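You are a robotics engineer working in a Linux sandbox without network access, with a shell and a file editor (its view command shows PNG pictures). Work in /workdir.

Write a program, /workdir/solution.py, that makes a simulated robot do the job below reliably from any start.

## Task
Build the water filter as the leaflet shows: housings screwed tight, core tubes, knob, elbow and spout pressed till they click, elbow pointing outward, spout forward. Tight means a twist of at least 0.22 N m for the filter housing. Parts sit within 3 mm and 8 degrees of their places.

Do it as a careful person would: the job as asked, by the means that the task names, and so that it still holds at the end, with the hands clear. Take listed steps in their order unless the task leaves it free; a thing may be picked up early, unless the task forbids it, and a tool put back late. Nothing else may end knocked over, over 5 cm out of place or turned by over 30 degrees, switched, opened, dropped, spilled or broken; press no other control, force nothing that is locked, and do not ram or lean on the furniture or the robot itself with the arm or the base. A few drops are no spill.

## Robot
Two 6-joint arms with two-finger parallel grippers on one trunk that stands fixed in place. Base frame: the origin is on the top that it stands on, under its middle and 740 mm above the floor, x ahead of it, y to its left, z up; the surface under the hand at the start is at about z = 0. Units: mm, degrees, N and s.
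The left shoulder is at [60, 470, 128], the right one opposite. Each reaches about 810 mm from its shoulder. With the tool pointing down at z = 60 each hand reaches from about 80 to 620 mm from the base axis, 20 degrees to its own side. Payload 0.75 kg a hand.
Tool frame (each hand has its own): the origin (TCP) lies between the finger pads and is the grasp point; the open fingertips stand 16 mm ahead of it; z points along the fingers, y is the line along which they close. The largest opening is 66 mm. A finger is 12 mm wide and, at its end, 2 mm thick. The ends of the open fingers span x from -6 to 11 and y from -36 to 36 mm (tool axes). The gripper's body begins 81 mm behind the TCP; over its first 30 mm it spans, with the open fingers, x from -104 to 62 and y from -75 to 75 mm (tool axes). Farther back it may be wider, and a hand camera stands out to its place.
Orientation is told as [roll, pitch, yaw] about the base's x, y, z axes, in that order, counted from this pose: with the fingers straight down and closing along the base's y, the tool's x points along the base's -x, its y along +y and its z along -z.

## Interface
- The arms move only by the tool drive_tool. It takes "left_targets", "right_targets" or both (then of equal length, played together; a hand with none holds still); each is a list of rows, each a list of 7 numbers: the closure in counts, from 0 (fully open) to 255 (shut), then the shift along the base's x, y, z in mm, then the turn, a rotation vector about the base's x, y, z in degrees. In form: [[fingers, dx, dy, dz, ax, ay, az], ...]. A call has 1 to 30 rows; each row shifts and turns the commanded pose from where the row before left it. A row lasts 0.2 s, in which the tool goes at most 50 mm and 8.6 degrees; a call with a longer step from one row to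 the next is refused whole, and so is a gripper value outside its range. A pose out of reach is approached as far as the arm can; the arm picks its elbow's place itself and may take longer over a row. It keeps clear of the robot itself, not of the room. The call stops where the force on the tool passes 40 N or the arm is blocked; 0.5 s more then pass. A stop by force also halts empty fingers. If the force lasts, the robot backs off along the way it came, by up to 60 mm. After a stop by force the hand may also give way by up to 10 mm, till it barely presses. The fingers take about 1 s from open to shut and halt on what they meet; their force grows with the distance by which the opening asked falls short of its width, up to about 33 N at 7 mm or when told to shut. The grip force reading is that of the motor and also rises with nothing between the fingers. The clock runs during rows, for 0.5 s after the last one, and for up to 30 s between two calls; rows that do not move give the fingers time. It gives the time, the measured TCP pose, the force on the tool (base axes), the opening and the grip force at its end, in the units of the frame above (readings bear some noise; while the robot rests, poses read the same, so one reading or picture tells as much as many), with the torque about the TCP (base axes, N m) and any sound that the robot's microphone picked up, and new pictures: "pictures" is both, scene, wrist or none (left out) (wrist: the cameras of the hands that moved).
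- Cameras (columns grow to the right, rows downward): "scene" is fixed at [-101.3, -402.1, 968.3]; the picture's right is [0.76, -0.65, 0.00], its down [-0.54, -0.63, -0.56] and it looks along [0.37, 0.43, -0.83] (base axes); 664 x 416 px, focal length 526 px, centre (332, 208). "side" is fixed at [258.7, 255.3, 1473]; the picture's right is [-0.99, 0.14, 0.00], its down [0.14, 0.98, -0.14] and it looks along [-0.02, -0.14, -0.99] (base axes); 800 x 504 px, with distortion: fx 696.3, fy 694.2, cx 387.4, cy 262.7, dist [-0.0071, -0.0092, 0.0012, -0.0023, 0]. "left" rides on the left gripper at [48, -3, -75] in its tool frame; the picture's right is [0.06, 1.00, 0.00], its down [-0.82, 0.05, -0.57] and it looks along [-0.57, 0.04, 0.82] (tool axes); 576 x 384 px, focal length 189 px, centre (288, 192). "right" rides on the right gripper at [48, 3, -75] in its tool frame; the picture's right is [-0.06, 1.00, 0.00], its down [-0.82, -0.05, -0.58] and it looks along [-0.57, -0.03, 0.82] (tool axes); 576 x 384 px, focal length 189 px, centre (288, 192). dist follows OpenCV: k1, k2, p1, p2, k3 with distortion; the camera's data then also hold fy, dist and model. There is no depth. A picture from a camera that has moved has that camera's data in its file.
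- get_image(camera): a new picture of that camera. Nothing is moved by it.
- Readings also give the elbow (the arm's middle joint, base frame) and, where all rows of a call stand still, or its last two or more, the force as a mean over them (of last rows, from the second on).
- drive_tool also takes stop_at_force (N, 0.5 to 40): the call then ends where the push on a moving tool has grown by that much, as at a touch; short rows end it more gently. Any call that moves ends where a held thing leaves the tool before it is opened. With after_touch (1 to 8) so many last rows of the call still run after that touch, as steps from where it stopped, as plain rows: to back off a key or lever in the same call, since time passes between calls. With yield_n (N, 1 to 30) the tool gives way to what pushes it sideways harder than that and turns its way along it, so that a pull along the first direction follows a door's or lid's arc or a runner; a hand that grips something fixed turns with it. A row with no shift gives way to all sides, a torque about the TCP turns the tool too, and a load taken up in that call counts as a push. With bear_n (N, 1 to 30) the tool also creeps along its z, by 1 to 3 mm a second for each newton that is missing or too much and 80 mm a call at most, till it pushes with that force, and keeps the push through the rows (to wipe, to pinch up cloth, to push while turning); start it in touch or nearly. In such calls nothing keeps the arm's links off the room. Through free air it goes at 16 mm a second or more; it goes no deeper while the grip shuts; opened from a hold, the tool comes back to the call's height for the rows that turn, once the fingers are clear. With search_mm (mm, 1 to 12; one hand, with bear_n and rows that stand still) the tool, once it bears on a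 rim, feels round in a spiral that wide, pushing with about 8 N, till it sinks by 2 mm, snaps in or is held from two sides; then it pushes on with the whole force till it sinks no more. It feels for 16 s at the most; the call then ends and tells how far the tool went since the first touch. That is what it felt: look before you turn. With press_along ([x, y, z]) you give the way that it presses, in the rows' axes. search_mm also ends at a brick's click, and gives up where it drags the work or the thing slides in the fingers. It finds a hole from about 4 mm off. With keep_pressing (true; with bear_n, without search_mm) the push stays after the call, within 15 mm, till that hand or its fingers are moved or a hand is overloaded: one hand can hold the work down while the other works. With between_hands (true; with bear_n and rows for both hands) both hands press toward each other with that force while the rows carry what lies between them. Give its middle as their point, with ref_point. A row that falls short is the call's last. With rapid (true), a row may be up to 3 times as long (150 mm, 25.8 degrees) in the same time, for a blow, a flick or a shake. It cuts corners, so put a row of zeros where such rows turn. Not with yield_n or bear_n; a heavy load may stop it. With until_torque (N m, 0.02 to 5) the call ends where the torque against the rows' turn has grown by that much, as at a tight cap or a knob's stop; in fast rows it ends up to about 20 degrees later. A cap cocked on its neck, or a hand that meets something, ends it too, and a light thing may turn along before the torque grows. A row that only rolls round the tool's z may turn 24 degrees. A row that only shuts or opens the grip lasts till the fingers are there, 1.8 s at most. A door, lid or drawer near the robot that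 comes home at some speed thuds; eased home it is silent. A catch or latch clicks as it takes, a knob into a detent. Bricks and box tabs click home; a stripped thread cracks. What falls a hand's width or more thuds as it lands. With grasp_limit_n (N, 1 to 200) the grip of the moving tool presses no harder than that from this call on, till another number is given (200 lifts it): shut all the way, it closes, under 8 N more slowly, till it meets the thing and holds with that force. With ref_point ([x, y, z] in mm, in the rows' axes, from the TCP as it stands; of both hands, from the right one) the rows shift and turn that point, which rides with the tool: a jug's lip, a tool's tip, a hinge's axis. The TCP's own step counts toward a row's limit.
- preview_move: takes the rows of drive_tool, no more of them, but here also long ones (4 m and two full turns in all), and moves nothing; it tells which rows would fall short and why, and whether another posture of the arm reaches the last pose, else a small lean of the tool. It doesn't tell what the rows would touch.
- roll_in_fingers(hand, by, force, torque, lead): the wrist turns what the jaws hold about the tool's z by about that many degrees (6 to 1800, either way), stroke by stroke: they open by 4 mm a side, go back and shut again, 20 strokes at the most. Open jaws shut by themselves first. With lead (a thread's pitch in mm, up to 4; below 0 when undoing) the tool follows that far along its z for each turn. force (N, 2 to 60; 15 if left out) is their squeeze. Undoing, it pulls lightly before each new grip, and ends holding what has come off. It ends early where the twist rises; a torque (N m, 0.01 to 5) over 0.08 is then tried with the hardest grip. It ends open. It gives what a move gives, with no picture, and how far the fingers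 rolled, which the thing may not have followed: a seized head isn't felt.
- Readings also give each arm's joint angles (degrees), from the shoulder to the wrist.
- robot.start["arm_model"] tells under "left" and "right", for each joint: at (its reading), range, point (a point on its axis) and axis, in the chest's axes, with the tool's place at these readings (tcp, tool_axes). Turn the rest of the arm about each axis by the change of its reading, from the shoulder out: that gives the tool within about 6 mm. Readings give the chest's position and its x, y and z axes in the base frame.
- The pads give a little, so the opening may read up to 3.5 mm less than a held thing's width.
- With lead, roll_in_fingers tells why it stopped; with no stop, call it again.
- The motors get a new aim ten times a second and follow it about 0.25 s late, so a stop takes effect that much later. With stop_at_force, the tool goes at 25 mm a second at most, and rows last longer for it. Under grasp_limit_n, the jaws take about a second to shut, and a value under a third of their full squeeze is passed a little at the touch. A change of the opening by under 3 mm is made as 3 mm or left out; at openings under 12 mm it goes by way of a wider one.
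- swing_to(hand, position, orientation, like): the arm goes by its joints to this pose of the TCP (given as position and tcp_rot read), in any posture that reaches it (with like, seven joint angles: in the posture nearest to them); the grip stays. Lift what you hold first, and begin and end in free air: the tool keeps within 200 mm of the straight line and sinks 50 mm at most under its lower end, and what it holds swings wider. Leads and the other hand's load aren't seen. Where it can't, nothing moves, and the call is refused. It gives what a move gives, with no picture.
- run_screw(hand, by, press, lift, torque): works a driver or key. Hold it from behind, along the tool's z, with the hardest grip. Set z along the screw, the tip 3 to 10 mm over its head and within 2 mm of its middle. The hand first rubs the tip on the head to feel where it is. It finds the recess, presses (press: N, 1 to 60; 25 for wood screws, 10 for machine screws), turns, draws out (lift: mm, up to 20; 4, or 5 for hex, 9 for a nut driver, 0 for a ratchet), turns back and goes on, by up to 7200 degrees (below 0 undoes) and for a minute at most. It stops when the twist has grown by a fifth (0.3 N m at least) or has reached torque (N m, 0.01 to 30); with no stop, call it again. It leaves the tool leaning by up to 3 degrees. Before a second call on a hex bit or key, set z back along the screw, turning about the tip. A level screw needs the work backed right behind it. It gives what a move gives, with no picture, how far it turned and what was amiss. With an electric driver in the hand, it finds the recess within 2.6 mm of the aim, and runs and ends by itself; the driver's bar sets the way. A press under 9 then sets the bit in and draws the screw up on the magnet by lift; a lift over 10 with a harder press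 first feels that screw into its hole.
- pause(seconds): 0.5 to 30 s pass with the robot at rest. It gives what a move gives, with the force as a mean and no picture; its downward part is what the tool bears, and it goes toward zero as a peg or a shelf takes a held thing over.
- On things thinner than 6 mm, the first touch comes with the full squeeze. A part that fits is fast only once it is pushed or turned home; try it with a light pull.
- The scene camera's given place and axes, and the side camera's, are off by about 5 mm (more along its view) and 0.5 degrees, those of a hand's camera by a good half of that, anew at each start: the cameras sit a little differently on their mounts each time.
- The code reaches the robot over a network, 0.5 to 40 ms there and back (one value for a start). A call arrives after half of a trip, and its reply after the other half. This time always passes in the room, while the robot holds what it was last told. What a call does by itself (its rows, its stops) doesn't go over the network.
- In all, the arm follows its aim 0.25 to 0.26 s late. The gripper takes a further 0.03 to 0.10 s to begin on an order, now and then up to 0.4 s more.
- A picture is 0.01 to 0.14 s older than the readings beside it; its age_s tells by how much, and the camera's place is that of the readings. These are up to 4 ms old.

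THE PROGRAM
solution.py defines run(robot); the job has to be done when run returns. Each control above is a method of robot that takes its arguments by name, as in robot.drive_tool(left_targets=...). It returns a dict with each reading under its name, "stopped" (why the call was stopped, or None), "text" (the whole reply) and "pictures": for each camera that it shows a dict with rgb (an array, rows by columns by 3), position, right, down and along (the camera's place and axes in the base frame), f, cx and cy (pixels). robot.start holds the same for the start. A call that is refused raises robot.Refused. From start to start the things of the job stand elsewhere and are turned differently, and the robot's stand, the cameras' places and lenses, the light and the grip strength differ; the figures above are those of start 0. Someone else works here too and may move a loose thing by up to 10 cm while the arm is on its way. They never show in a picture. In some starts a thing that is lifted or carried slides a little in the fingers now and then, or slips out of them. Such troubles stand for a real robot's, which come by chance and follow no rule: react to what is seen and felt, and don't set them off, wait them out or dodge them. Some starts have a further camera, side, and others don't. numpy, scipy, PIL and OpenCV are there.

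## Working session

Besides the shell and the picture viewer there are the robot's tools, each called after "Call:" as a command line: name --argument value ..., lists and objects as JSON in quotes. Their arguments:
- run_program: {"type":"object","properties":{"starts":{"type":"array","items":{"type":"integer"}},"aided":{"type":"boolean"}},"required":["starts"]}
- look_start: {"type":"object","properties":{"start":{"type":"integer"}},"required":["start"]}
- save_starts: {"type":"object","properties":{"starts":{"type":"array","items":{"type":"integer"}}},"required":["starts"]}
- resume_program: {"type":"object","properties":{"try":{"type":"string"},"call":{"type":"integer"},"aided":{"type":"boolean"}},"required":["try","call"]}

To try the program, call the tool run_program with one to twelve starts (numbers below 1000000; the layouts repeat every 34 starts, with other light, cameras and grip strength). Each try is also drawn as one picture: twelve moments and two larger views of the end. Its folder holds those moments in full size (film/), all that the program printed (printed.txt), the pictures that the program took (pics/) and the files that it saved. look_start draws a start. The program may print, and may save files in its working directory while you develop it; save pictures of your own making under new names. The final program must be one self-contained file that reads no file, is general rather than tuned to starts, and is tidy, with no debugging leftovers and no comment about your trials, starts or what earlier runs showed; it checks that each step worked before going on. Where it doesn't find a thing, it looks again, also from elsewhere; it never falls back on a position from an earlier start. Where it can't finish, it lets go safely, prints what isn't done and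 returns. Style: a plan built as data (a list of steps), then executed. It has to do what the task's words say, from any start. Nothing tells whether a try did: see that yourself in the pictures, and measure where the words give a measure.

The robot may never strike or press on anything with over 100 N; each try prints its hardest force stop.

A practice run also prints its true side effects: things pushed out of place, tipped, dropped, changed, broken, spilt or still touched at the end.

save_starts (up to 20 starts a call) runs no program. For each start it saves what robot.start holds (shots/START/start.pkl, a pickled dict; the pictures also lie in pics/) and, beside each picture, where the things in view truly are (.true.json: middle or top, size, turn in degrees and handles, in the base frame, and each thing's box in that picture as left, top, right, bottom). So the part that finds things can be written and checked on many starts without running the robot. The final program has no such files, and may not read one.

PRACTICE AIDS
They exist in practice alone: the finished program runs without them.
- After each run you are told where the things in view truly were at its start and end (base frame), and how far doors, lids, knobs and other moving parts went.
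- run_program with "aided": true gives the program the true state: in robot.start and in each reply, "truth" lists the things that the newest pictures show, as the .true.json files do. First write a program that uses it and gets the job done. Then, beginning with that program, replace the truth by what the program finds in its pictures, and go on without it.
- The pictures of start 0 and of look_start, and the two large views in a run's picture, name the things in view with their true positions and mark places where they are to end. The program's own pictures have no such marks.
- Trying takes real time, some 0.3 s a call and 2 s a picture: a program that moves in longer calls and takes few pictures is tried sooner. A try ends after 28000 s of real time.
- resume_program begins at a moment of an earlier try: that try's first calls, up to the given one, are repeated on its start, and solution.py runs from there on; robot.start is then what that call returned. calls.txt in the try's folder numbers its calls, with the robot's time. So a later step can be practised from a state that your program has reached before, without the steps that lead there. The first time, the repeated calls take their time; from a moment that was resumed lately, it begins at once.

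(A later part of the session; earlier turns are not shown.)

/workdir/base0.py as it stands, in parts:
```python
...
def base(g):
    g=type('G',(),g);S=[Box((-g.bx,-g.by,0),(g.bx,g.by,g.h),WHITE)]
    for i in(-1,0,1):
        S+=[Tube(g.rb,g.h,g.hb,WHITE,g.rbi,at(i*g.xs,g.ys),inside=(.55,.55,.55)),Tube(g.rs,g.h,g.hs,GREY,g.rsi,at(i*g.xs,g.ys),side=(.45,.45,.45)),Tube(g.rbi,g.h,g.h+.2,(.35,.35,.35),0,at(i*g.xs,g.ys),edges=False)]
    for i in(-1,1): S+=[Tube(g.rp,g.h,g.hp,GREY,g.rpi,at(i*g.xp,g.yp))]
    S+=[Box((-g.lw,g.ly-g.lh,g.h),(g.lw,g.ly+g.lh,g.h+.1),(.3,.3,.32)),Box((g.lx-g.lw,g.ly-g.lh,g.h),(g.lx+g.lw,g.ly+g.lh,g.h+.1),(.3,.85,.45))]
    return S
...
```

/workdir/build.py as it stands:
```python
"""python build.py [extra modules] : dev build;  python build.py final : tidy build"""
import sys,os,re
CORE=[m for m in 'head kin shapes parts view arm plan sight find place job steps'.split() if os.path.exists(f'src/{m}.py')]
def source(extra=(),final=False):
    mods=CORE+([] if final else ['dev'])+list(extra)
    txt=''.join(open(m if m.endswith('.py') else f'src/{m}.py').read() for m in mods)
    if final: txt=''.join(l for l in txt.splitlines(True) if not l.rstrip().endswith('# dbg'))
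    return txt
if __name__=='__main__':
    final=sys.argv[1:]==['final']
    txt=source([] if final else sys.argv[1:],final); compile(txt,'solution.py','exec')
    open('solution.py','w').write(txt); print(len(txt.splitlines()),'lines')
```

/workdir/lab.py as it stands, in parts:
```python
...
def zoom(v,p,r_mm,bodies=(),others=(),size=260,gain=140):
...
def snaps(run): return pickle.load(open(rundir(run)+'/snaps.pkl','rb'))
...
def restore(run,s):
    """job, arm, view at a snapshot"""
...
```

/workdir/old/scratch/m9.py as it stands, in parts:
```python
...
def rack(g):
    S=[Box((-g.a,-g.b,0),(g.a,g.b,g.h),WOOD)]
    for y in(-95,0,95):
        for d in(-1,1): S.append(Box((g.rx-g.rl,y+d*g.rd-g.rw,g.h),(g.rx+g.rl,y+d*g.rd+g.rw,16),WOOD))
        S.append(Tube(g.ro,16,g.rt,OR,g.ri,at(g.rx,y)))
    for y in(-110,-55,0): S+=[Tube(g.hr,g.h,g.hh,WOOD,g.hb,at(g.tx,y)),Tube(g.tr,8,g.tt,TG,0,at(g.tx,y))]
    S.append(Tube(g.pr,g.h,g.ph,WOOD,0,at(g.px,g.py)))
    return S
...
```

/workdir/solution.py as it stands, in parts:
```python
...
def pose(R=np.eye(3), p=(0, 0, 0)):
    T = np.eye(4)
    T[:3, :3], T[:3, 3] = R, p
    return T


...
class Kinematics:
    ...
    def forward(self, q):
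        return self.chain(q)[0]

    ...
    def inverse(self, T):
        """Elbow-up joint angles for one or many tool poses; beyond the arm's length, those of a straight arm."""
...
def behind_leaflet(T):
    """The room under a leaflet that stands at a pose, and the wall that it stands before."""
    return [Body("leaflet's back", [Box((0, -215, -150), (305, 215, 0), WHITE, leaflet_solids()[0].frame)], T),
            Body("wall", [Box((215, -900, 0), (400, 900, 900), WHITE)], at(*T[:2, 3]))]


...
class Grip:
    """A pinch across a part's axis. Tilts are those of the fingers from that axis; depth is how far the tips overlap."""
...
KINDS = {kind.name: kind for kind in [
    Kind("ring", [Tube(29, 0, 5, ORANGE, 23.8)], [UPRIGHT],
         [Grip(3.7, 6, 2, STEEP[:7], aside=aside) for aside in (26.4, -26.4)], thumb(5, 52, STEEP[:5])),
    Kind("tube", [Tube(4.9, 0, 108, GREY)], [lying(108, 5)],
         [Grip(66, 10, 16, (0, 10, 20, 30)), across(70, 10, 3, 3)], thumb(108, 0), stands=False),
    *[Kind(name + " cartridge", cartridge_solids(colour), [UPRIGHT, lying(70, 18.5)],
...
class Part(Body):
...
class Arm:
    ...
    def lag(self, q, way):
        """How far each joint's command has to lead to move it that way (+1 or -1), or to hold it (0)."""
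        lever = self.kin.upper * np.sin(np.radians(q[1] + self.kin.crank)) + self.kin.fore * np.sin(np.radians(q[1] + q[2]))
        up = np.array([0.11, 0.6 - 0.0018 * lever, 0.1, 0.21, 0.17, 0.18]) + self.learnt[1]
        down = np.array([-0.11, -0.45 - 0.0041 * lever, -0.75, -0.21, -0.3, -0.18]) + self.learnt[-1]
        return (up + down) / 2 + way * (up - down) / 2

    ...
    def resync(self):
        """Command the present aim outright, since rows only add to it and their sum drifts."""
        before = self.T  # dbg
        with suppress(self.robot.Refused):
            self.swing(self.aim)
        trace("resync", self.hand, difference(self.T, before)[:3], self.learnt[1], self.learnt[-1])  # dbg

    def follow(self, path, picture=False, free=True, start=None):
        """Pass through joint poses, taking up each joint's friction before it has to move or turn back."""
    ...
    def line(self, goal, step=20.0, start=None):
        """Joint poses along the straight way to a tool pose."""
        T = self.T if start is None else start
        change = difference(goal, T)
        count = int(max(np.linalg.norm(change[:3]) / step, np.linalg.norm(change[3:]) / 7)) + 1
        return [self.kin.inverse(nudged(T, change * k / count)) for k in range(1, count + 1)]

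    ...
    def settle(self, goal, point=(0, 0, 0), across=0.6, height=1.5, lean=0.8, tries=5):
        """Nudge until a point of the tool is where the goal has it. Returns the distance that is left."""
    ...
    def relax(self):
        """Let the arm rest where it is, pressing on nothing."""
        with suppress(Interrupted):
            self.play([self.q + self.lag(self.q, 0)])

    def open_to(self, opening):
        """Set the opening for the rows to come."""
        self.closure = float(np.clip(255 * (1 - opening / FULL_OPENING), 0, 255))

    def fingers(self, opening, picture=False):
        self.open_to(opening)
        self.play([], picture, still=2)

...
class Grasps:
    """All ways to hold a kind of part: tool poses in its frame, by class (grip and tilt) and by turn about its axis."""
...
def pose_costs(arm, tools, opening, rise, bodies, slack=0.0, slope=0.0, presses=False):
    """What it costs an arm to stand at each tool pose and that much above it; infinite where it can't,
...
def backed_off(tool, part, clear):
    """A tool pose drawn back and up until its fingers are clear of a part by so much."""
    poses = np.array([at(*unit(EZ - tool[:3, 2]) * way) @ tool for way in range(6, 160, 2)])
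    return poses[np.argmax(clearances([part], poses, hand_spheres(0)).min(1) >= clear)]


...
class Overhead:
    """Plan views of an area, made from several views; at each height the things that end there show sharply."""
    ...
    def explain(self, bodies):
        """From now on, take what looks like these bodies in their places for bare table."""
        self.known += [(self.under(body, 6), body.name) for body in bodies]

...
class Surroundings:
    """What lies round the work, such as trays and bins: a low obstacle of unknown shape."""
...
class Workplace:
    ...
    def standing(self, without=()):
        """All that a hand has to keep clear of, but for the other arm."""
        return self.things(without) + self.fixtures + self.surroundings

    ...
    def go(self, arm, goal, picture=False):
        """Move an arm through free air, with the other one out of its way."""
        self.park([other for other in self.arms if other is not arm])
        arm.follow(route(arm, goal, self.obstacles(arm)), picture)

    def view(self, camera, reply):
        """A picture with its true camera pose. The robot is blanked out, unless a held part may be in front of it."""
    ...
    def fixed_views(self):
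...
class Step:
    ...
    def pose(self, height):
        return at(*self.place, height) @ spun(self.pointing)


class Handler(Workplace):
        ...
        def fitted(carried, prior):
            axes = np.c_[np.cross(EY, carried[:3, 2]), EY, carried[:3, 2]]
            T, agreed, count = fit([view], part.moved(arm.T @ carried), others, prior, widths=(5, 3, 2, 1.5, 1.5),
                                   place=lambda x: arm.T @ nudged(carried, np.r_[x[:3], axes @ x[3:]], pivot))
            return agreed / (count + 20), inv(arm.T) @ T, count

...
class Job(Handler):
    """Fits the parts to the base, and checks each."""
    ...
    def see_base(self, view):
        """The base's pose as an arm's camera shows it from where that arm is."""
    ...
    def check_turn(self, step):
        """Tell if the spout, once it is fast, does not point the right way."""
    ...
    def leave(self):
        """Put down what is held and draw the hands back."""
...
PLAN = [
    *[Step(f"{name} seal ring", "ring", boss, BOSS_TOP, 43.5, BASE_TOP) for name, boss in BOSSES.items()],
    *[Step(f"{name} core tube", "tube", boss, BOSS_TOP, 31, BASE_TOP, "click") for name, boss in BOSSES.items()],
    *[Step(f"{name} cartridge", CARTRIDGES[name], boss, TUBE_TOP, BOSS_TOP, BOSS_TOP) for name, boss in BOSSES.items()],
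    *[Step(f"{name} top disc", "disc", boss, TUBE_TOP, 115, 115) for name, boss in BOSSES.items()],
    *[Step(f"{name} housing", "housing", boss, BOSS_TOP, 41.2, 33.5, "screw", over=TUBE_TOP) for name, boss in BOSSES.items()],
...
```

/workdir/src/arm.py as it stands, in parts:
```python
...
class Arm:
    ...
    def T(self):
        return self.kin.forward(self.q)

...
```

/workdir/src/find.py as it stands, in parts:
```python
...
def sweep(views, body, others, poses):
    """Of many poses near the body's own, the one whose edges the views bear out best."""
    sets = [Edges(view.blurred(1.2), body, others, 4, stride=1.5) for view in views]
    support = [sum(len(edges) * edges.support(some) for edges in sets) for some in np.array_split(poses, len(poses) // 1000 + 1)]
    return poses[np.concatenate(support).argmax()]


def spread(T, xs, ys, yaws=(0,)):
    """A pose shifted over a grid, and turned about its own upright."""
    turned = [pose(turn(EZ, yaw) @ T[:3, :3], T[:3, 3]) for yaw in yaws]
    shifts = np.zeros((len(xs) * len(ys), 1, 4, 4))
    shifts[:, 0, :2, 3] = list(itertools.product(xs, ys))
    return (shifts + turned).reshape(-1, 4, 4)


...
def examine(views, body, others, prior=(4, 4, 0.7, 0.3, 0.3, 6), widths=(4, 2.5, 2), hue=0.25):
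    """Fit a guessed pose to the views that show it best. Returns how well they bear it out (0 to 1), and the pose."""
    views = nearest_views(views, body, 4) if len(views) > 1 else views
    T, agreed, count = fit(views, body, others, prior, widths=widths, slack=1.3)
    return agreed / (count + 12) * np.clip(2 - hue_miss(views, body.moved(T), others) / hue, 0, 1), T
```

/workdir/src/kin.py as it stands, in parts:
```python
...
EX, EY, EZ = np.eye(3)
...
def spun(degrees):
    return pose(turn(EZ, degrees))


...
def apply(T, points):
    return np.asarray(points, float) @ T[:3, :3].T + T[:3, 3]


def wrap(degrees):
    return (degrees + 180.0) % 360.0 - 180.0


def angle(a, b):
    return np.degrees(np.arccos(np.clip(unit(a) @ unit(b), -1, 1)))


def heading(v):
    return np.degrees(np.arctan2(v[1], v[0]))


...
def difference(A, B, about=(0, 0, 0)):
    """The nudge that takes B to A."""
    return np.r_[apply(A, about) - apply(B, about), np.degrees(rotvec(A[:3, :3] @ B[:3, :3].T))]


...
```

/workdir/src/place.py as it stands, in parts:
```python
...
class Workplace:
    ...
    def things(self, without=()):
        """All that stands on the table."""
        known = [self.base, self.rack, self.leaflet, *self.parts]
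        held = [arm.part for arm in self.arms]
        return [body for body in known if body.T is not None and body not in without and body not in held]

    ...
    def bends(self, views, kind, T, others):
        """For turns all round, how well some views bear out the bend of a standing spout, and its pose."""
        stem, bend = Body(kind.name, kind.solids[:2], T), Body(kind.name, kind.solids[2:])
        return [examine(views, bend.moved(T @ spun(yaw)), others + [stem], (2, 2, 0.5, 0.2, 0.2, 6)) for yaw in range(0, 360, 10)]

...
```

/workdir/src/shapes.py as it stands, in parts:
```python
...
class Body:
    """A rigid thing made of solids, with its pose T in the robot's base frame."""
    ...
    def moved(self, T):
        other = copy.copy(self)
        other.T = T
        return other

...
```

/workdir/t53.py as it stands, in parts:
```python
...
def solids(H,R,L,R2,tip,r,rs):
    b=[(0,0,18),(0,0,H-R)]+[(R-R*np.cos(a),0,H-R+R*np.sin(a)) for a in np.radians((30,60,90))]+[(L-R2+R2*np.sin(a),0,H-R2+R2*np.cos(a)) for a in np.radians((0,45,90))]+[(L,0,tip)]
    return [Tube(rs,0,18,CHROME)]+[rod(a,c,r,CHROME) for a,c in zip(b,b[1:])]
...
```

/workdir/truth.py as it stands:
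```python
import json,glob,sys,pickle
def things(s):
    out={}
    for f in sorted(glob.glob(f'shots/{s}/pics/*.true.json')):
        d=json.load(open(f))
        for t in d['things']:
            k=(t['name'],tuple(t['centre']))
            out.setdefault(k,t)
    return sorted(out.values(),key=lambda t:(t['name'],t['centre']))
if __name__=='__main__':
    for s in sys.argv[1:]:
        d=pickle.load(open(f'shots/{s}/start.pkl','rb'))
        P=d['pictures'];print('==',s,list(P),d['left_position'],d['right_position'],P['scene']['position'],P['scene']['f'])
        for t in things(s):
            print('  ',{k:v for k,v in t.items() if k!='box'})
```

```bash
cd /workdir && cat t64.py lab.py && sed -n 1,186p src/view.py
```

```text
"""see_turn pictures with the fitted bend: t64.py run ..."""
exec(open('lab.py').read());ims=[]
for run in sys.argv[1:]:
    row=[]
    for s in [s for s in snaps(run) if s['tag']=='turn'][-3:]:
        j,arm,v=restore(run,s);p=j.parts[s['part']];tried=j.bends([v],p.kind,p.T,j.things([p]));sc,T=max(tried,key=lambda o:o[0])
        b=Body('s',p.solids[2:],T);im=np.hstack([zoom(v,apply(p.T,(15,0,100)),45,size=250),zoom(v,apply(p.T,(15,0,100)),45,[b],size=250)])
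        cv2.putText(im,f"{run[4:]} {s['n']} {sc:.2f} {wrap(heading(T[:3,0])-heading(p.T[:3,0])):.1f}",(3,14),0,.5,(0,255,255),1);row.append(im)
    ims.append(np.hstack(row+[0*row[0]]*(3-len(row))))
cv2.imwrite('v/a.png',np.vstack(ims))
"""offline: exec(open('lab.py').read())"""
import build,sys,os,json,glob
exec(compile(build.source(),'built','exec'))
open('built','w').write(build.source())
exec(open('src/dv.py').read())
from truth import things
def shot(s): return pickle.load(open(f'shots/{s}/start.pkl','rb'))
def rundir(r):
    if isinstance(r,int): r=f'{r:03d}'
    g=sorted(glob.glob(f'runs/{r}*')); return g[0]
class Done(BaseException): pass
class Replay:
    class Refused(Exception): pass
    def __init__(s,d,upto=10**9):
        s.d=d;s.L=pickle.load(open(d+'/log.pkl','rb'));s.i=0;s.upto=upto;s.files={}
        F={}
        for f in sorted(glob.glob(d+'/pics/*.png'),key=lambda f:int(os.path.basename(f).split('_')[0])): F.setdefault(os.path.basename(f)[:-4].split('_')[1],[]).append(f)
        for i,(n,k,r,t) in enumerate(s.L):
            for c in (r.get('pictures') or {}): s.files[i,c]=F[c].pop(0)
        s.start=s.get(0)
    def get(s,i):
        r=dict(s.L[i][2])
        if r.get('pictures'): r['pictures']={c:{**p,'rgb':cv2.imread(s.files[i,c])[:,:,::-1]} for c,p in r['pictures'].items()}
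        return r
    def __getattr__(s,n):
        def g(**k):
            s.i+=1;_T['n']=s.i
            if s.i>=len(s.L) or s.i>s.upto: raise Done()
            if s.L[s.i][0]!=n: print('DIVERGED',s.i,n,s.L[s.i][0]); raise Done()
            if 'refused' in s.L[s.i][2]: raise s.Refused(s.L[s.i][2]['refused'])
            return s.get(s.i)
        return g
def rgb8(im,gain=150): return np.clip(np.nan_to_num(im[:,:,::-1])*gain,0,255).astype('uint8')
def zoom(v,p,r_mm,bodies=(),others=(),size=260,gain=140):
    p=np.array(p,float);uv=v.project(p);r=v.f/max(apply(inv(v.T),p)[2],20)*r_mm;k=size/2/r
    im=np.clip(cv2.warpAffine(v.image[:,:,::-1]*(0.6+.4*v.usable[...,None]).astype('f4'),np.array([[k,0,size/2-uv[0]*k],[0,k,size/2-uv[1]*k]]),(size,size),flags=cv2.INTER_CUBIC)*gain,0,255).astype('uint8')
    for b in bodies:
        e=Edges(v,b,[o for o in list(bodies)+list(others) if o is not b])
        if not len(e): continue
        e.match(b.T,1.5);ok=(e.weight>.2)&(abs(e.misses(b.T))<1.2)
        for q,o in zip((v.project(apply(b.T,e.points))-uv)*k+size/2,ok): cv2.circle(im,(int(q[0]*8),int(q[1]*8)),7,(0,255,0) if o else (0,0,255),-1,cv2.LINE_AA,3)
    return im
def jobfor(s):
    j=Job(Replay(rundir(SURV[s])));S=Surroundings.__new__(Surroundings);P,j.base.T,j.rack.T,j.leaflet.T,S.__dict__=pickle.load(open(f"v/found{s}.pkl","rb"));j.surroundings=[S,*behind_leaflet(j.leaflet.T)];j.parts=[Part(KINDS[n],T) for n,T in P];return j
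def surveyed(run):
    f=f'v/sv_{run}.pkl'
    j=Job(Replay(rundir(run)));V=j.survey()
    return j,V
SURV={0:'010_start0',6:'010_start6',10:'010_start10',13:'010_start13',18:'010_start18',23:'010_start23',27:'010_start27',30:'010_start30',2:'012_start2',9:'012_start9'}
def snaps(run): return pickle.load(open(rundir(run)+'/snaps.pkl','rb'))
_R={}
def restore(run,s):
    """job, arm, view at a snapshot"""
    if run not in _R: R=Replay(rundir(run));_R[run]=(R,Job(R))
    R,j=_R[run];j.white=s['white'];j.base.T,j.rack.T,j.leaflet.T=s['base'].copy(),s['rack'],s['leaflet']
    j.parts=[Part(KINDS[n],T.copy()) for n,T,_ in s['parts']]
    for p,(_,_,seat) in zip(j.parts,s['parts']): p.seat=seat
    for a,o,m,r in zip(j.arms,s['offset'],s['mount'],s['reply']): a.offset,a.mount,a.reply,a.part=o,m,r,None
    arm=next(a for a in j.arms if a.hand==s['hand'])
    if s['held']: k,g,arm.pinch,arm.carried=s['held'];arm.part=j.parts[k];arm.grip=Grip(**{f:g[f] for f in g if f in Grip.__dataclass_fields__})
    n=max(i for i,c in R.files if c==arm.hand and i<=s['n']);arm.reply=R.get(n)
    return j,arm,j.view(arm.hand,arm.reply)


# ---------------------------------------------------------------- pictures and edge fitting

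def camera_pose(picture):
    axes = np.array([picture["right"], picture["down"], picture["along"]], float).T
    return pose(Rotation.from_matrix(axes).as_matrix(), picture["position"])


class View:
    """A picture without distortion, scaled so that the table is (1, 1, 1), with its camera's pose T."""

    def __init__(self, picture, T=None, white=(1.0, 1.0, 1.0)):
        self.f, self.middle = float(picture["f"]), np.array([picture["cx"], picture["cy"]], float) - 0.5
        self.T = camera_pose(picture) if T is None else T
        rgb = np.ascontiguousarray(picture["rgb"])
        if picture.get("dist") is not None:
            lens = np.array([[self.f, 0, self.middle[0]], [0, picture.get("fy", self.f), self.middle[1]], [0, 0, 1]])
            square = lens.copy()
            square[1, 1] = self.f
            rgb = cv2.undistort(rgb, lens, np.array(picture["dist"], float), None, square)
        self.white = np.array(white, np.float32)
        self.image = cv2.GaussianBlur(rgb.astype(np.float32), (0, 0), 0.6) / self.white
        self.usable = np.zeros(rgb.shape[:2], np.uint8)
        self.usable[2:-2, 2:-2] = 1

    @property
    def eye(self):
        return self.T[:3, 3]

    def balance(self, white):
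        self.image, self.white = self.image * (self.white / white).astype(np.float32), np.array(white, np.float32)

    def blurred(self, pixels):
        other = copy.copy(self)
        other.image = cv2.GaussianBlur(self.image, (0, 0), pixels)
        return other

    def textured(self):
        """The picture with a fourth channel, which is 1 where it is smooth and 0.7 where it is not."""
        grey = self.image.mean(-1)
        broad = cv2.GaussianBlur(grey, (0, 0), 2.5)
        detail = np.abs(cv2.GaussianBlur(grey, (0, 0), 0.7) - broad) / np.maximum(broad, 0.5)
        return np.dstack([self.image, 1 - np.minimum(6 * cv2.GaussianBlur(detail, (0, 0), 1.5), 0.3)])

    def pixels(self, local):
        return self.middle + self.f * local[..., :2] / np.maximum(local[..., 2:], 1.0)

    def project(self, points):
        return self.pixels((np.asarray(points, float) - self.eye) @ self.T[:3, :3])

    def rays(self, pixels):
        d = np.c_[(pixels - self.middle) / self.f, np.ones(len(pixels))] @ self.T[:3, :3].T
        return d / np.linalg.norm(d, axis=1, keepdims=True)

    def on_plane(self, pixels, z):
        d = self.rays(np.atleast_2d(np.asarray(pixels, float)))
        return self.eye + d * ((z - self.eye[2]) / np.minimum(d[:, 2:], -1e-3))

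    def sees(self, pixels):
        h, w = self.usable.shape
        u, v = np.rint(np.clip(pixels[..., 0], 0, w - 1)), np.rint(np.clip(pixels[..., 1], 0, h - 1))
        return self.usable[v.astype(int), u.astype(int)] > 0

    def colours(self, pixels):
        flat = np.clip(pixels.reshape(-1, 2), -5, 5000).astype(np.float32)
        grid = np.zeros((-(-max(len(flat), 1) // 1024) * 1024, 2), np.float32)
        grid[:len(flat)] = flat
        out = cv2.remap(self.image, grid.reshape(-1, 1024, 2), None, cv2.INTER_LINEAR, borderMode=cv2.BORDER_REPLICATE)
        return out.reshape(-1, 3)[:len(flat)].reshape(*pixels.shape[:-1], 3)


def peaks(profiles, shifts, preference=1.0):
    """Place and height of the best peak of each column; the rows are half a pixel apart."""
    inner = profiles[1:-1]
    worth = np.minimum(inner, 2.0) * ((inner >= profiles[:-2]) & (inner > profiles[2:])) * preference
    row, column = worth.argmax(0) + 1, np.arange(profiles.shape[1])
    a, b, c = (profiles[row + k, column] for k in (-1, 0, 1))
    return shifts[row] + 0.25 * np.clip((a - c) / np.minimum(a - 2 * b + c, -1e-6), -1, 1), b * (worth.max(0) > 0)


class Edges:
    """The edges of one body that a view should show, with the change of colour expected across each."""

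    def __init__(self, view, body, others=(), spacing=2.5, stride=1.0):
        self.view, self.body, self.stride = view, body, stride
        points, ways, owner = body.outline(view.eye, spacing / view.f)
        world = apply(body.T, points)
        pixels = view.project(world)
        along = view.project(world + 0.2 * ways @ body.T[:3, :3].T) - pixels
        keep = view.sees(pixels) & ((world - view.eye) @ view.T[:3, 2] > 15) & (np.abs(along).sum(1) > 1e-4)
        points, owner, world, pixels, along = points[keep], owner[keep], world[keep], pixels[keep], along[keep]
        normal = np.c_[-along[:, 1], along[:, 0]] / np.linalg.norm(along, axis=1, keepdims=True)
        n, scene = len(points), [body, *others]
        offsets = np.array([-0.1, 0.1, -1.3, 1.3])[:, None, None]
        depth, colour, who = cast(scene, view.eye, view.rays((pixels + offsets * normal).reshape(-1, 2)))
        depth, colour, who = depth.reshape(4, n), np.minimum(colour, 255 / view.white).reshape(4, n, 3), who.reshape(4, n)
        far = np.linalg.norm(world - view.eye, axis=1)
        radius = np.array([getattr(s, "radius", 0.0) for s in body.solids])[owner]
        slack = 1.0 + 0.004 * far + 1.3 * np.sqrt(0.2 * radius * far / view.f)
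        mine = ((np.abs(depth[:2] - far) < slack) & (who[:2] == 0)).any(0) & (depth[:2].min(0) > far - slack)
        fine, change = colour[1] - colour[0], colour[3] - colour[2]
        size = np.linalg.norm(change, axis=1)
        plain = (size > 0.17) & (np.sum(fine * change, axis=1) > 0.4 * size ** 2)
        rim = (who[0] != who[1]) | (np.abs(depth[0] - depth[1]) > 2 * slack + 2)
        shiny, creases = np.array([(is_shiny(solid), solid.creases) for solid in body.solids])[owner].T
        vague = shiny | (rim & (size < 0.4) & (np.ptp(change, axis=1) < 0.12) & (colour[2].min(1) > 0.6))
        size[vague], change[vague] = 0.25, 0.25 / np.sqrt(3)
        normal[vague & (depth[1] < depth[0])] *= -1
        busy = np.isin(who, [index for index, other in enumerate(scene) if other.name == "leaflet" and index]).any(0)
        keep = mine & (vague | plain) & (rim | creases) & ~(shiny & busy)
        self.points, self.normal, self.owner, self.size = points[keep], normal[keep], owner[keep], size[keep]
        self.change, self.unknown = change[keep] / size[keep, None], vague[keep]
        self.found, self.weight = pixels[keep], np.zeros(keep.sum())

    def __len__(self):
        return len(self.points)

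    def strength(self, pixels):
        """How well the picture shows the expected step at these pixels (edges on the last axis but one)."""
        beyond = self.view.colours(pixels + self.stride * self.normal)
        step = beyond - self.view.colours(pixels - self.stride * self.normal)
        signed = np.sum(step * self.change, axis=-1)
        signed -= 0.5 * np.linalg.norm(step - signed[..., None] * self.change, axis=-1)
        if self.unknown.any():
            some = self.unknown
            outside = pixels[..., some, None, :] + self.normal[some, None] * (self.stride + np.array([[1.2], [2.6]]))
            rough = np.linalg.norm(self.view.colours(outside) - beyond[..., some, None, :], axis=-1).max(-1)
            signed[..., some] = np.linalg.norm(step[..., some, :], axis=-1) - 0.02 - rough
        return signed / (0.1 + 0.3 * self.size) * self.view.sees(pixels)

    def support(self, poses):
        """Share of the edges that the picture shows, for each of several poses of the body."""
        if not len(self):
            return np.zeros(len(poses))
        poses = inv(self.view.T) @ np.asarray(poses)
        local = self.points @ poses[:, :3, :3].transpose(0, 2, 1) + poses[:, None, :3, 3]
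        return np.clip(self.strength(self.view.pixels(local)), -0.3, 1).mean(1)

    def match(self, T, width):
        """Look across each edge for its place in the picture, with the body at T."""
        if not len(self):
            return
        pixels = self.view.project(apply(T, self.points))
        shifts = np.arange(-width - 0.5, width + 0.75, 0.5)
        profile = self.strength(pixels + shifts[:, None, None] * self.normal)
        shift, height = peaks(profile, shifts, np.exp(-0.5 * (shifts[1:-1, None] / width) ** 2))
        self.found, self.weight = pixels + shift[:, None] * self.normal, np.clip((height - 0.15) / 0.6, 0, 1)

    def misses(self, T, camera=None):
        """Pixel distance of each matched edge from the model's, with the body at T."""
        relative = inv(self.view.T if camera is None else camera) @ T
        return np.sum((self.view.pixels(apply(relative, self.points)) - self.found) * self.normal, axis=1)

    def agreement(self, T, slack):
        return float(np.sum(np.minimum(2 * self.weight, 1) * (np.abs(self.misses(T)) < slack)))


def solve(misses, weights, x, prior, scale, rounds=3):
    """Robust Gauss-Newton: make misses(x) small, with x known to within prior of zero."""
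    x, known = np.array(x, float), np.diag(1.0 / np.asarray(prior, float) ** 2)
    steps = np.diag(np.minimum(np.asarray(prior, float), 1.0) * 1e-3)
    r = misses(x)
    J = np.array([(misses(x + s) - r) / s.sum() for s in steps]).T
    for _ in range(rounds):
        w = weights / (1 + (r / scale) ** 2) ** 2
        information = (J.T * w) @ J + known
        change = -np.linalg.solve(information, J.T @ (w * r) + known @ x)
        x, r = x + change, r + J @ change
    return x, information


def fit(views, body, others, prior, begin=None, widths=(4, 2.5, 1.5, 1.5), place=None, slack=1.0):
    """Refine a body's pose on the edges in the views. Returns the pose, and the count of edges that agree and in all."""
    place = place or (lambda x: nudged(body.T, x, body.centre))
    x = np.zeros(len(prior)) if begin is None else begin
    for turn_index, width in enumerate(widths):
        if turn_index != len(widths) - 1:
            sets = [e for e in (Edges(v, body.moved(place(x)), others) for v in views) if len(e)]
        if not sets:
            return body.T, 0.0, 0
        for edges in sets:
            edges.match(place(x), width)
        x, _ = solve(lambda y: np.concatenate([e.misses(place(y)) for e in sets]),
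                     np.concatenate([e.weight for e in sets]), x, prior, 0.6 * width, 4)
    return place(x), sum(e.agreement(place(x), slack) for e in sets), sum(len(e) for e in sets)
```

```bash
cd /workdir && python t64.py 021_start4 021_start2 021_start6 021_start10 021_start3 && echo ok
```

```text
ok
```

View /workdir/v/a.png

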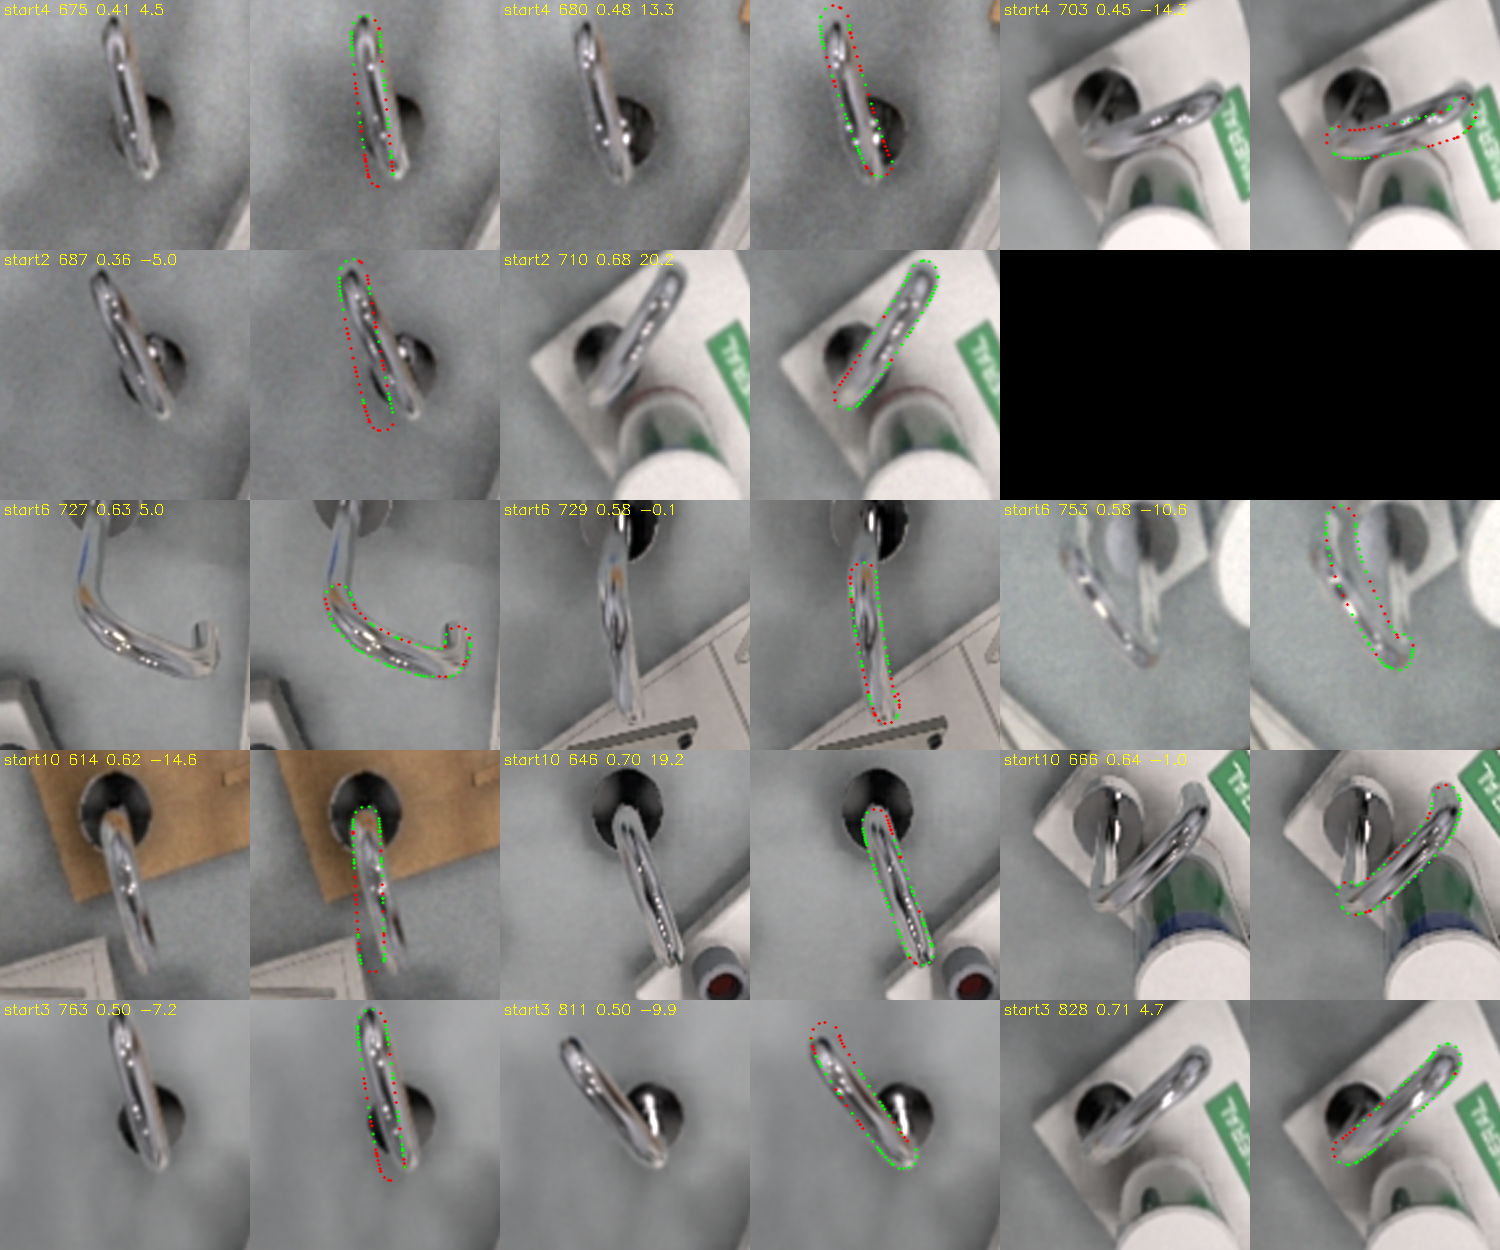

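```bash
cd /workdir && cat > t67.py <<'E'
"""wide bend search on all recorded turn views: t67.py k n runs"""
exec(open('lab.py').read());ims=[]
k,n=int(sys.argv[1]),int(sys.argv[2])
def bends2(j,views,kind,T,others,yaws=range(0,360,8)):
    stem,bend,shifts=Body(kind.name,kind.solids[:2],T),Body(kind.name,kind.solids[2:]),np.arange(-12,12.1,1.2)
    out=[]
    for yaw in yaws:
        g=sweep(views,bend.moved(T@spun(yaw)),others,spread(T@spun(yaw),shifts,shifts,(-2.7,0,2.7)))
        out.append(examine(views,bend.moved(g),others,(2,2,2,.2,.2,4),(2.5,2,1.5)))
    return out
A=[(os.path.basename(d),s) for d in sorted(sum((glob.glob(f'runs/{r}*') for r in sys.argv[3:]),[])) for s in snaps(os.path.basename(d)) if s['tag']=='turn']
for run,s in A[k::n]:
    j,arm,v=restore(run,s);p=j.parts[s['part']];t0=time.time()
    tried=bends2(j,[v],p.kind,p.T,j.things([p]));sc,T=max(tried,key=lambda o:o[0]);t1=time.time()-t0
    rival=max(o for o,U in tried if angle(U[:3,0],T[:3,0])>7)
    s0,T0=max(j.bends([v],p.kind,p.T,j.things([p])),key=lambda o:o[0])
    d=lambda T:wrap(heading(T[:3,0])-heading(p.T[:3,0]))
    print(run,s['n'],f"old {s0:.2f} {d(T0):.1f} new {sc:.2f} ({rival:.2f}) {d(T):.1f}",difference(T,p.T)[:3].round(1),round(angle(apply(T,(20,0,115))-v.eye,-EZ)),round(t1,1),flush=True)
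    im=zoom(v,apply(T,(22,0,112)),42,[Body('s',p.solids[2:],T)],size=200);cv2.putText(im,f"{run[1:3]}/{run[9:]} {s['n']} {sc:.2f} {d(T):.0f}",(3,14),0,.5,(0,255,255),1);ims.append(im)
ims+=[0*ims[0]]*(-len(ims)%8)
cv2.imwrite(f'v/b{k}.png',np.vstack([np.hstack(ims[i:i+8]) for i in range(0,len(ims),8)]))
E
(python t67.py 0 2 020 021 > v/a.txt & python t67.py 1 2 020 021 > v/b.txt; wait; sort v/a.txt v/b.txt)
```

```text
020_start18 104 old 0.59 8.0 new 0.63 (0.52) 7.1 [-1.2 -0.3  1.3] 10 1.6
020_start18 81 old 0.66 16.2 new 0.69 (0.50) 15.9 [-0.3 -1.3  0.8] 21 1.1
020_start27 123 old 0.45 3.6 new 0.55 (0.50) 7.3 [ 0.9  0.5 -1. ] 1 1.4
020_start27 143 old 0.66 2.0 new 0.67 (0.54) 2.1 [-0.1  0.1  0.9] 9 1.6
020_start3 73 old 0.44 21.6 new 0.69 (0.44) 27.3 [ 3.1 -0.6 -0.3] 6 1.5
020_start3 74 old 0.71 20.1 new 0.72 (0.52) 19.6 [ 0.9 -4.7 -0.3] 9 1.4
020_start3 92 old 0.68 2.8 new 0.71 (0.48) 3.0 [-0.1  0.5  2.3] 4 1.5
020_start33 110 old 0.68 -15.0 new 0.62 (0.49) -16.6 [ 0.3 -1.7  0.4] 8 1.6
020_start33 87 old 0.48 -72.4 new 0.52 (0.49) -2.1 [ 4.3 -1.8 -1. ] 35 1.2
020_start33 88 old 0.57 1.5 new 0.54 (0.48) 11.6 [-2.8  3.6  0.5] 28 1.2
020_start4 104 old 0.52 6.9 new 0.69 (0.47) 2.8 [-3.1 -1.8  1.7] 6 1.6
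020_start4 77 old 0.55 16.0 new 0.60 (0.52) 18.7 [-8.2  2.4  0.2] 26 1.3
020_start4 78 old 0.59 16.8 new 0.61 (0.46) 16.6 [ 1.2  1.5 -0.6] 19 1.4
021_start10 614 old 0.62 -14.6 new 0.62 (0.61) -14.9 [-1.8  1.8  0.3] 11 1.3
021_start10 646 old 0.70 19.2 new 0.66 (0.51) 19.4 [-1.2  0.3  1.2] 11 1.3
021_start10 666 old 0.64 -1.0 new 0.68 (0.53) -1.9 [-1.1 -1.  -1.3] 22 1.8
021_start12 651 old 0.54 -1.9 new 0.58 (0.45) -0.2 [-1.3 -5.8 -0.2] 10 1.2
021_start12 668 old 0.66 3.4 new 0.64 (0.49) 3.6 [0.  0.4 0.4] 9 1.6
021_start14 681 old 0.56 1.3 new 0.63 (0.45) 1.0 [-2.  -3.   1.4] 12 1.2
021_start14 704 old 0.58 -1.2 new 0.55 (0.51) -1.4 [-0.2  0.6  0.8] 9 1.5
021_start2 687 old 0.36 -5.0 new 0.66 (0.40) 12.6 [10.8  3.3  0.5] 9 1.4
021_start2 710 old 0.68 20.2 new 0.68 (0.54) 20.2 [-1.4  0.4  0.2] 8 1.6
021_start23 725 old 0.60 3.6 new 0.58 (0.45) 4.1 [ 0.3 -2.5  1.1] 10 1.3
021_start23 744 old 0.49 5.8 new 0.58 (0.54) -6.5 [1.3 3.8 0.3] 10 1.5
021_start27 715 old 0.59 -0.9 new 0.62 (0.44) -2.1 [ 0.4 -2.4  0.1] 10 1.3
021_start27 733 old 0.57 3.1 new 0.69 (0.54) 3.7 [-0.7  0.1  0.9] 9 1.6
021_start3 763 old 0.50 -7.2 new 0.71 (0.49) 1.6 [8.8 1.5 0.5] 9 1.3
021_start3 811 old 0.50 -9.9 new 0.69 (0.45) -2.0 [ 4.   0.4 -0.8] 9 1.3
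021_start3 828 old 0.71 4.7 new 0.70 (0.58) 4.8 [-0.1  1.1  1.1] 7 1.6
021_start30 666 old 0.64 0.5 new 0.64 (0.46) 0.6 [-0.5  0.8 -0.4] 22 1.5
021_start30 689 old 0.58 2.6 new 0.52 (0.52) -2.9 [0.8 2.4 0.9] 10 1.4
021_start33 774 old 0.60 -23.5 new 0.64 (0.64) 0.5 [ 3.4 -3.1 -0.2] 9 1.3
021_start33 775 old 0.53 -1.2 new 0.57 (0.54) -12.2 [ 1.1  7.8 -1. ] 32 1.5
021_start33 777 old 0.64 -6.3 new 0.70 (0.67) 0.4 [ 1.4 -2.2 -0.6] 33 1.6
021_start33 801 old 0.77 2.0 new 0.76 (0.52) 2.9 [-0.   0.1  1.1] 8 1.6
021_start4 675 old 0.41 4.5 new 0.57 (0.45) 11.6 [6.7 1.1 0.5] 8 1.5
021_start4 680 old 0.48 13.3 new 0.49 (0.42) 17.1 [ 3.7 -0.9 -0.5] 9 1.3
021_start4 703 old 0.45 -14.3 new 0.50 (0.47) -128.3 [-7.6 13.5 -0.1] 21 1.7
021_start6 726 old 0.45 16.3 new 0.69 (0.54) 1.7 [-4.3  9.   0.4] 21 1.4
021_start6 727 old 0.63 5.0 new 0.65 (0.56) 4.4 [ 1.   1.3 -0.2] 34 1.5
021_start6 729 old 0.58 -0.1 new 0.73 (0.59) -5.4 [-7.2  4.2  0.8] 22 1.4
021_start6 753 old 0.58 -10.6 new 0.61 (0.54) -11.5 [-1.3 -0.8 -0.3] 32 1.6
021_start9 671 old 0.63 1.9 new 0.73 (0.47) 2.2 [ 0.6 -1.4  1.2] 12 1.2
021_start9 690 old 0.68 0.5 new 0.68 (0.50) 0.4 [-0.8  0.6  0.7] 10 1.6
```

```bash
cd /workdir && cat build.py; ls *.py | tr '\n' ' '; grep -l "resume" *.py; tail -5 runs/021_start2/calls.txt | cut -c1-200; sed -n 1,135p src/kin.py | head -100
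```

```text
"""python build.py [extra modules] : dev build;  python build.py final : tidy build"""
import sys,os,re
CORE=[m for m in 'head kin shapes parts view arm plan sight find place job steps'.split() if os.path.exists(f'src/{m}.py')]
def source(extra=(),final=False):
    mods=CORE+([] if final else ['dev'])+list(extra)
    txt=''.join(open(m if m.endswith('.py') else f'src/{m}.py').read() for m in mods)
    if final: txt=''.join(l for l in txt.splitlines(True) if not l.rstrip().endswith('# dbg'))
    return txt
if __name__=='__main__':
    final=sys.argv[1:]==['final']
    txt=source([] if final else sys.argv[1:],final); compile(txt,'solution.py','exec')
    open('solution.py','w').write(txt); print(len(txt.splitlines()),'lines')
base0.py base1.py build.py cal0.py cal1.py e1.py e2.py e3.py e4.py e5.py ed.py fing2.py lab.py meas1.py meas2.py mont.py only.py rp.py sh.py snap.py solution.py spset.py t1.py t10.py t11.py t12.py t13.py t14.py t15.py t16.py t17.py t18.py t19.py t2.py t20.py t21.py t22.py t23.py t24.py t25.py t26.py t27.py t28.py t29.py t3.py t30.py t31.py t32.py t33.py t34.py t35.py t36.py t37.py t38.py t39.py t4.py t40.py t41.py t42.py t43.py t44.py t45.py t46.py t47.py t48.py t49.py t5.py t50.py t51.py t52.py t53.py t54.py t55.py t56.py t6.py t60.py t61.py t62.py t63.py t64.py t65.py t66.py t67.py t7.py t8.py t9.py truth.py x1.py x2.py x3.py x4.py x3.py
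707 1377.4 s drive_tool
708 1378.5 s drive_tool
709 1381.5 s drive_tool
710 1385.0 s drive_tool
711 1389.1 s drive_tool

# ---------------------------------------------------------------- geometry (mm and degrees)

HANDS = ("left", "right")
EX, EY, EZ = np.eye(3)
TOOL_DOWN = np.diag([-1.0, 1.0, -1.0])


def unit(v):
    v = np.asarray(v, float)
    return v / max(np.linalg.norm(v), 1e-12)


def rot(vector):
    """Rotation matrix of a rotation vector in radians."""
    x, y, z = vector
    angle = np.sqrt(x * x + y * y + z * z)
    if angle < 1e-12:
        return np.eye(3)
    k = np.array([[0, -z, y], [z, 0, -x], [-y, x, 0]]) / angle
    return np.eye(3) + np.sin(angle) * k + (1 - np.cos(angle)) * (k @ k)


def turn(axis, degrees):
    return rot(unit(axis) * np.radians(degrees))


def rotvec(matrix):
    return Rotation.from_matrix(matrix).as_rotvec()


def pose(R=np.eye(3), p=(0, 0, 0)):
    T = np.eye(4)
    T[:3, :3], T[:3, 3] = R, p
    return T


def at(x, y, z=0.0):
    return pose(p=(x, y, z))


def spun(degrees):
    return pose(turn(EZ, degrees))


def inv(T):
    return pose(T[:3, :3].T, -T[:3, :3].T @ T[:3, 3])


def apply(T, points):
    return np.asarray(points, float) @ T[:3, :3].T + T[:3, 3]


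def wrap(degrees):
    return (degrees + 180.0) % 360.0 - 180.0


def angle(a, b):
    return np.degrees(np.arccos(np.clip(unit(a) @ unit(b), -1, 1)))


def heading(v):
    return np.degrees(np.arctan2(v[1], v[0]))


def nudged(T, x, about=(0, 0, 0)):
    """T shifted by x[:3] and turned by x[3:] (base axes) about one of its own points."""
    R, point = rot(np.radians(x[3:])), apply(T, about)
    return pose(R @ T[:3, :3], R @ (T[:3, 3] - point) + point + x[:3])


def difference(A, B, about=(0, 0, 0)):
    """The nudge that takes B to A."""
    return np.r_[apply(A, about) - apply(B, about), np.degrees(rotvec(A[:3, :3] @ B[:3, :3].T))]


def hand_pose(p, azimuth=0.0, tilt=0.0, spin=0.0):
    """A tool pose: fingers down, then leant by tilt so that they point toward the azimuth."""
    return pose(turn(EZ, azimuth) @ turn(EY, -tilt) @ TOOL_DOWN @ turn(EZ, spin), p)


class Kinematics:
    """Closed-form model of one arm. Joint angles are in degrees, with the right arm's signs."""

    def __init__(self, start, hand):
        model = start["arm_model"][hand]
        points = np.array(model["point"], float)
        self.sign = np.array([1, 1, 1, 1, 1, 1.0]) if hand == "right" else np.array([-1, 1, 1, -1, 1, -1.0])
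        self.shoulder = points[1] + np.round(start["chest position"])
        self.upper = np.linalg.norm(points[3] - points[1])
        self.fore = np.linalg.norm(points[5] - points[3])
        self.hand = np.linalg.norm(np.array(model["tcp"]) - points[5])
        up, angles = points[3] - points[1], model["at"]
        self.crank = np.degrees(np.arctan2(up @ turn(EZ, angles[0] * self.sign[0]) @ EX, up[2])) - angles[1]
        self.limits = np.sort(np.delete(np.array(model["range"], float), 2, 0) * self.sign[:, None], axis=1)

    def chain(self, q):
        """Tool pose, and a point on each joint's axis with that axis."""
        yaw = turn(EZ, q[0])
        elbow = self.shoulder + yaw @ turn(EY, q[1] + self.crank) @ EZ * self.upper
```

```bash
cd /workdir && cat > res.py <<'E'
"""res.py run call test.py : builds solution.py for resume_program, with the job's state of that moment; test.py defines test(job)"""
import sys,pickle,base64,zlib,subprocess,glob
run,call,body=sys.argv[1],int(sys.argv[2]),sys.argv[3]
d=glob.glob(f'runs/{run}')[0];L=pickle.load(open(d+'/log.pkl','rb'));S=pickle.load(open(d+'/snaps.pkl','rb'))
s=[x for x in S if x['n']<=call][-1]
blob=base64.b64encode(zlib.compress(pickle.dumps((L[0][2],s),2))).decode()
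open('v/res_main.py','w').write(f'''

{open(body).read()}

def main(robot):
    import base64, zlib
    start, s = pickle.loads(zlib.decompress(base64.b64decode("{blob}")))
    now, robot.start = robot.start, start
    j = Job(robot)
    j.white = s['white']; j.base.T, j.rack.T, j.leaflet.T = s['base'], s['rack'], s['leaflet']
    j.parts = [Part(KINDS[n], T) for n, T, _ in s['parts']]
    for p, (_, _, seat) in zip(j.parts, s['parts']):
        p.seat = seat
        for st in PLAN:
            if seat is not None and st.kind == p.name and np.allclose(seat, st.pose(st.seat)): j.fitted[st.what] = p; j.fast.add(st.what)
    for a, o, m in zip(j.arms, s['offset'], s['mount']):
        a.offset, a.mount, a.reply = o, m, now
        a.aim = a.kin.forward(a.q - a.offset + a.lag(a.q, 0)); a.open_to(a.width); a.resync()
    o = Overhead(j.fixed_views(), step=5); o.explain(j.things() + j.fixtures)
    j.surroundings = [Surroundings(o), *behind_leaflet(j.leaflet.T)]
    test(j)
''')
subprocess.run(['python','build.py','v/res_main.py'])
E
cat > r1.py <<'E'
def test(j):
    step = PLAN[-1]; part = j.fitted['spout']
    now = part.T @ spun(20)
    g = Grasps(part.kind, [Grip(11, 34, 6, (30, 40))]); tools = g.tools.reshape(-1, 4, 4)
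    costs = np.array([g.cost.ravel() + pose_costs(a, now @ tools, 50, 30, j.standing([part])) + pose_costs(a, part.T @ tools, 50, 30, j.standing([part])) for a in j.arms])
    arm, tool = j.arms[costs.min(1).argmin()], tools[costs.min(0).argmin()]
    print(arm.hand, costs.min())
    part.T = now
    arm.open_to(50)
    j.go(arm, backed_off(now @ tool, part, 24), picture=True)
    seen = j.see_base(j.view(arm.hand, arm.reply)) @ part.seat
    arm.follow(arm.line(seen @ spun(20) @ tool, 10))
    arm.settle(seen @ spun(20) @ tool)
    arm.fingers(0)
    print('width', arm.width)
    for a in range(17, -3, -3):
        arm.follow([arm.kin.inverse(seen @ spun(a) @ tool)], free=False)
        print(a, difference(arm.T, seen @ tool), arm.reply[arm.hand + '_wrist_torque'], arm.reply[arm.hand + '_contact_force'], arm.heard)
    T = arm.T
    arm.relax(); arm.fingers(50)
    part.T = j.base.T @ part.seat
    arm.follow(arm.line(backed_off(T, part, 22), 12, T), picture=True)
    j.see_base(j.view(arm.hand, arm.reply))
    j.check_turn(step)
    j.leave()
E
python res.py 021_start2 711 r1.py
```

```text
2517 lines
```

Call:
resume_program --try "021_start2" --call 711

```text
start 2: the program ran to its end; ended at 1421 s after 21 calls; force stops 0; side effects: none; picture: runs/022_start2/film.png
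truly, at the start (base frame, mm): filter base middle [308.0, 10.0, 29.0], turned -90.0 degrees; seal ring middle [278.0, 332.0, 19.0], turned -90.0 degrees; white cartridge middle [108.0, -163.0, 35.0], turned -164.0 degrees; top disc middle [586.0, 259.0, 8.0], turned -104.0 degrees; seal ring middle [373.0, 332.0, 19.0], turned -90.0 degrees; black cartridge middle [438.0, -363.0, 35.0], turned 57.0 degrees; top disc middle [416.0, 71.0, 8.0], turned -17.0 degrees; seal ring middle [468.0, 332.0, 19.0], turned -90.0 degrees; green cartridge middle [486.0, -274.0, 35.0], turned 163.0 degrees; top disc middle [185.0, -13.0, 8.0], turned 28.0 degrees; inlet strainer middle [364.0, -385.0, 9.0], turned -155.0 degrees; check valve middle [224.0, -185.0, 9.0], turned 159.0 degrees; core tube middle [263.0, 245.0, 62.0], turned -90.0 degrees; filter housing middle [178.0, -348.0, 28.0], turned 132.0 degrees; core tube middle [318.0, 245.0, 62.0], turned -90.0 degrees; filter housing middle [349.0, -264.0, 28.0], turned 98.0 degrees
truly, at the end (base frame, mm): filter base middle [310.0, 10.0, 29.0], turned -90.0 degrees; seal ring middle [328.0, 95.0, 31.0], turned -150.0 degrees; white cartridge middle [328.0, 96.0, 79.0], turned -133.0 degrees; top disc middle [328.0, -75.0, 122.0], turned -94.0 degrees; seal ring middle [328.0, -76.0, 31.0], turned -132.0 degrees; black cartridge middle [327.0, 10.0, 79.0], turned 103.0 degrees; top disc middle [328.0, 10.0, 122.0], turned 73.0 degrees; seal ring middle [329.0, 9.0, 31.0], turned -118.0 degrees; green cartridge middle [328.0, -75.0, 79.0], turned -167.0 degrees; top disc middle [328.0, 96.0, 122.0], turned 44.0 degrees; core tube middle [328.0, 10.0, 82.0], turned -106.0 degrees; filter housing middle [328.0, 95.0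, 91.0], turned -145.0 degrees; core tube middle [329.0, -75.0, 82.0], turned -90.0 degrees; filter housing middle [329.0, -75.0, 91.0], turned 24.0 degrees; core tube middle [328.0, 95.0, 82.0], turned -118.0 degrees; filter housing middle [328.0, 10.0, 91.0], turned 67.0 degrees
right 2.5692099336447076
width 33.6
17 [ 0.24  0.56 -0.56 -0.11 -0.52 18.14] [-0.27, 0.28, 0.69] [13.7, 8.5, -0.3] 
14 [ 0.88  0.29 -0.65 -0.35 -0.28 14.01] [-0.1, 0.18, 0.24] [13.2, 10.0, 0.1] heard: pop
11 [ 0.5   0.3  -0.47 -0.21 -0.23 11.08] [-0.15, 0.16, 0.25] [14.0, 9.0, 0.8] heard: pop
8 [ 0.34  0.33 -0.46 -0.1  -0.38  8.04] [-0.15, 0.12, 0.24] [14.0, 9.7, -0.5] heard: pop
5 [ 0.2   0.36 -0.44 -0.12 -0.46  5.36] [-0.1, 0.15, 0.25] [13.7, 8.9, 0.2] heard: pop
2 [ 0.23  0.49 -0.45  0.09 -0.23  2.23] [-0.15, 0.15, 0.27] [13.5, 8.6, 0.1] heard: pop
-1 [ 0.3   0.44 -0.42  0.03  0.01 -1.06] [-0.02, 0.24, 0.13] [12.9, 7.6, -0.5] heard: pop
spout turn 3.3
calls 21 real 1907 cpu 2
```

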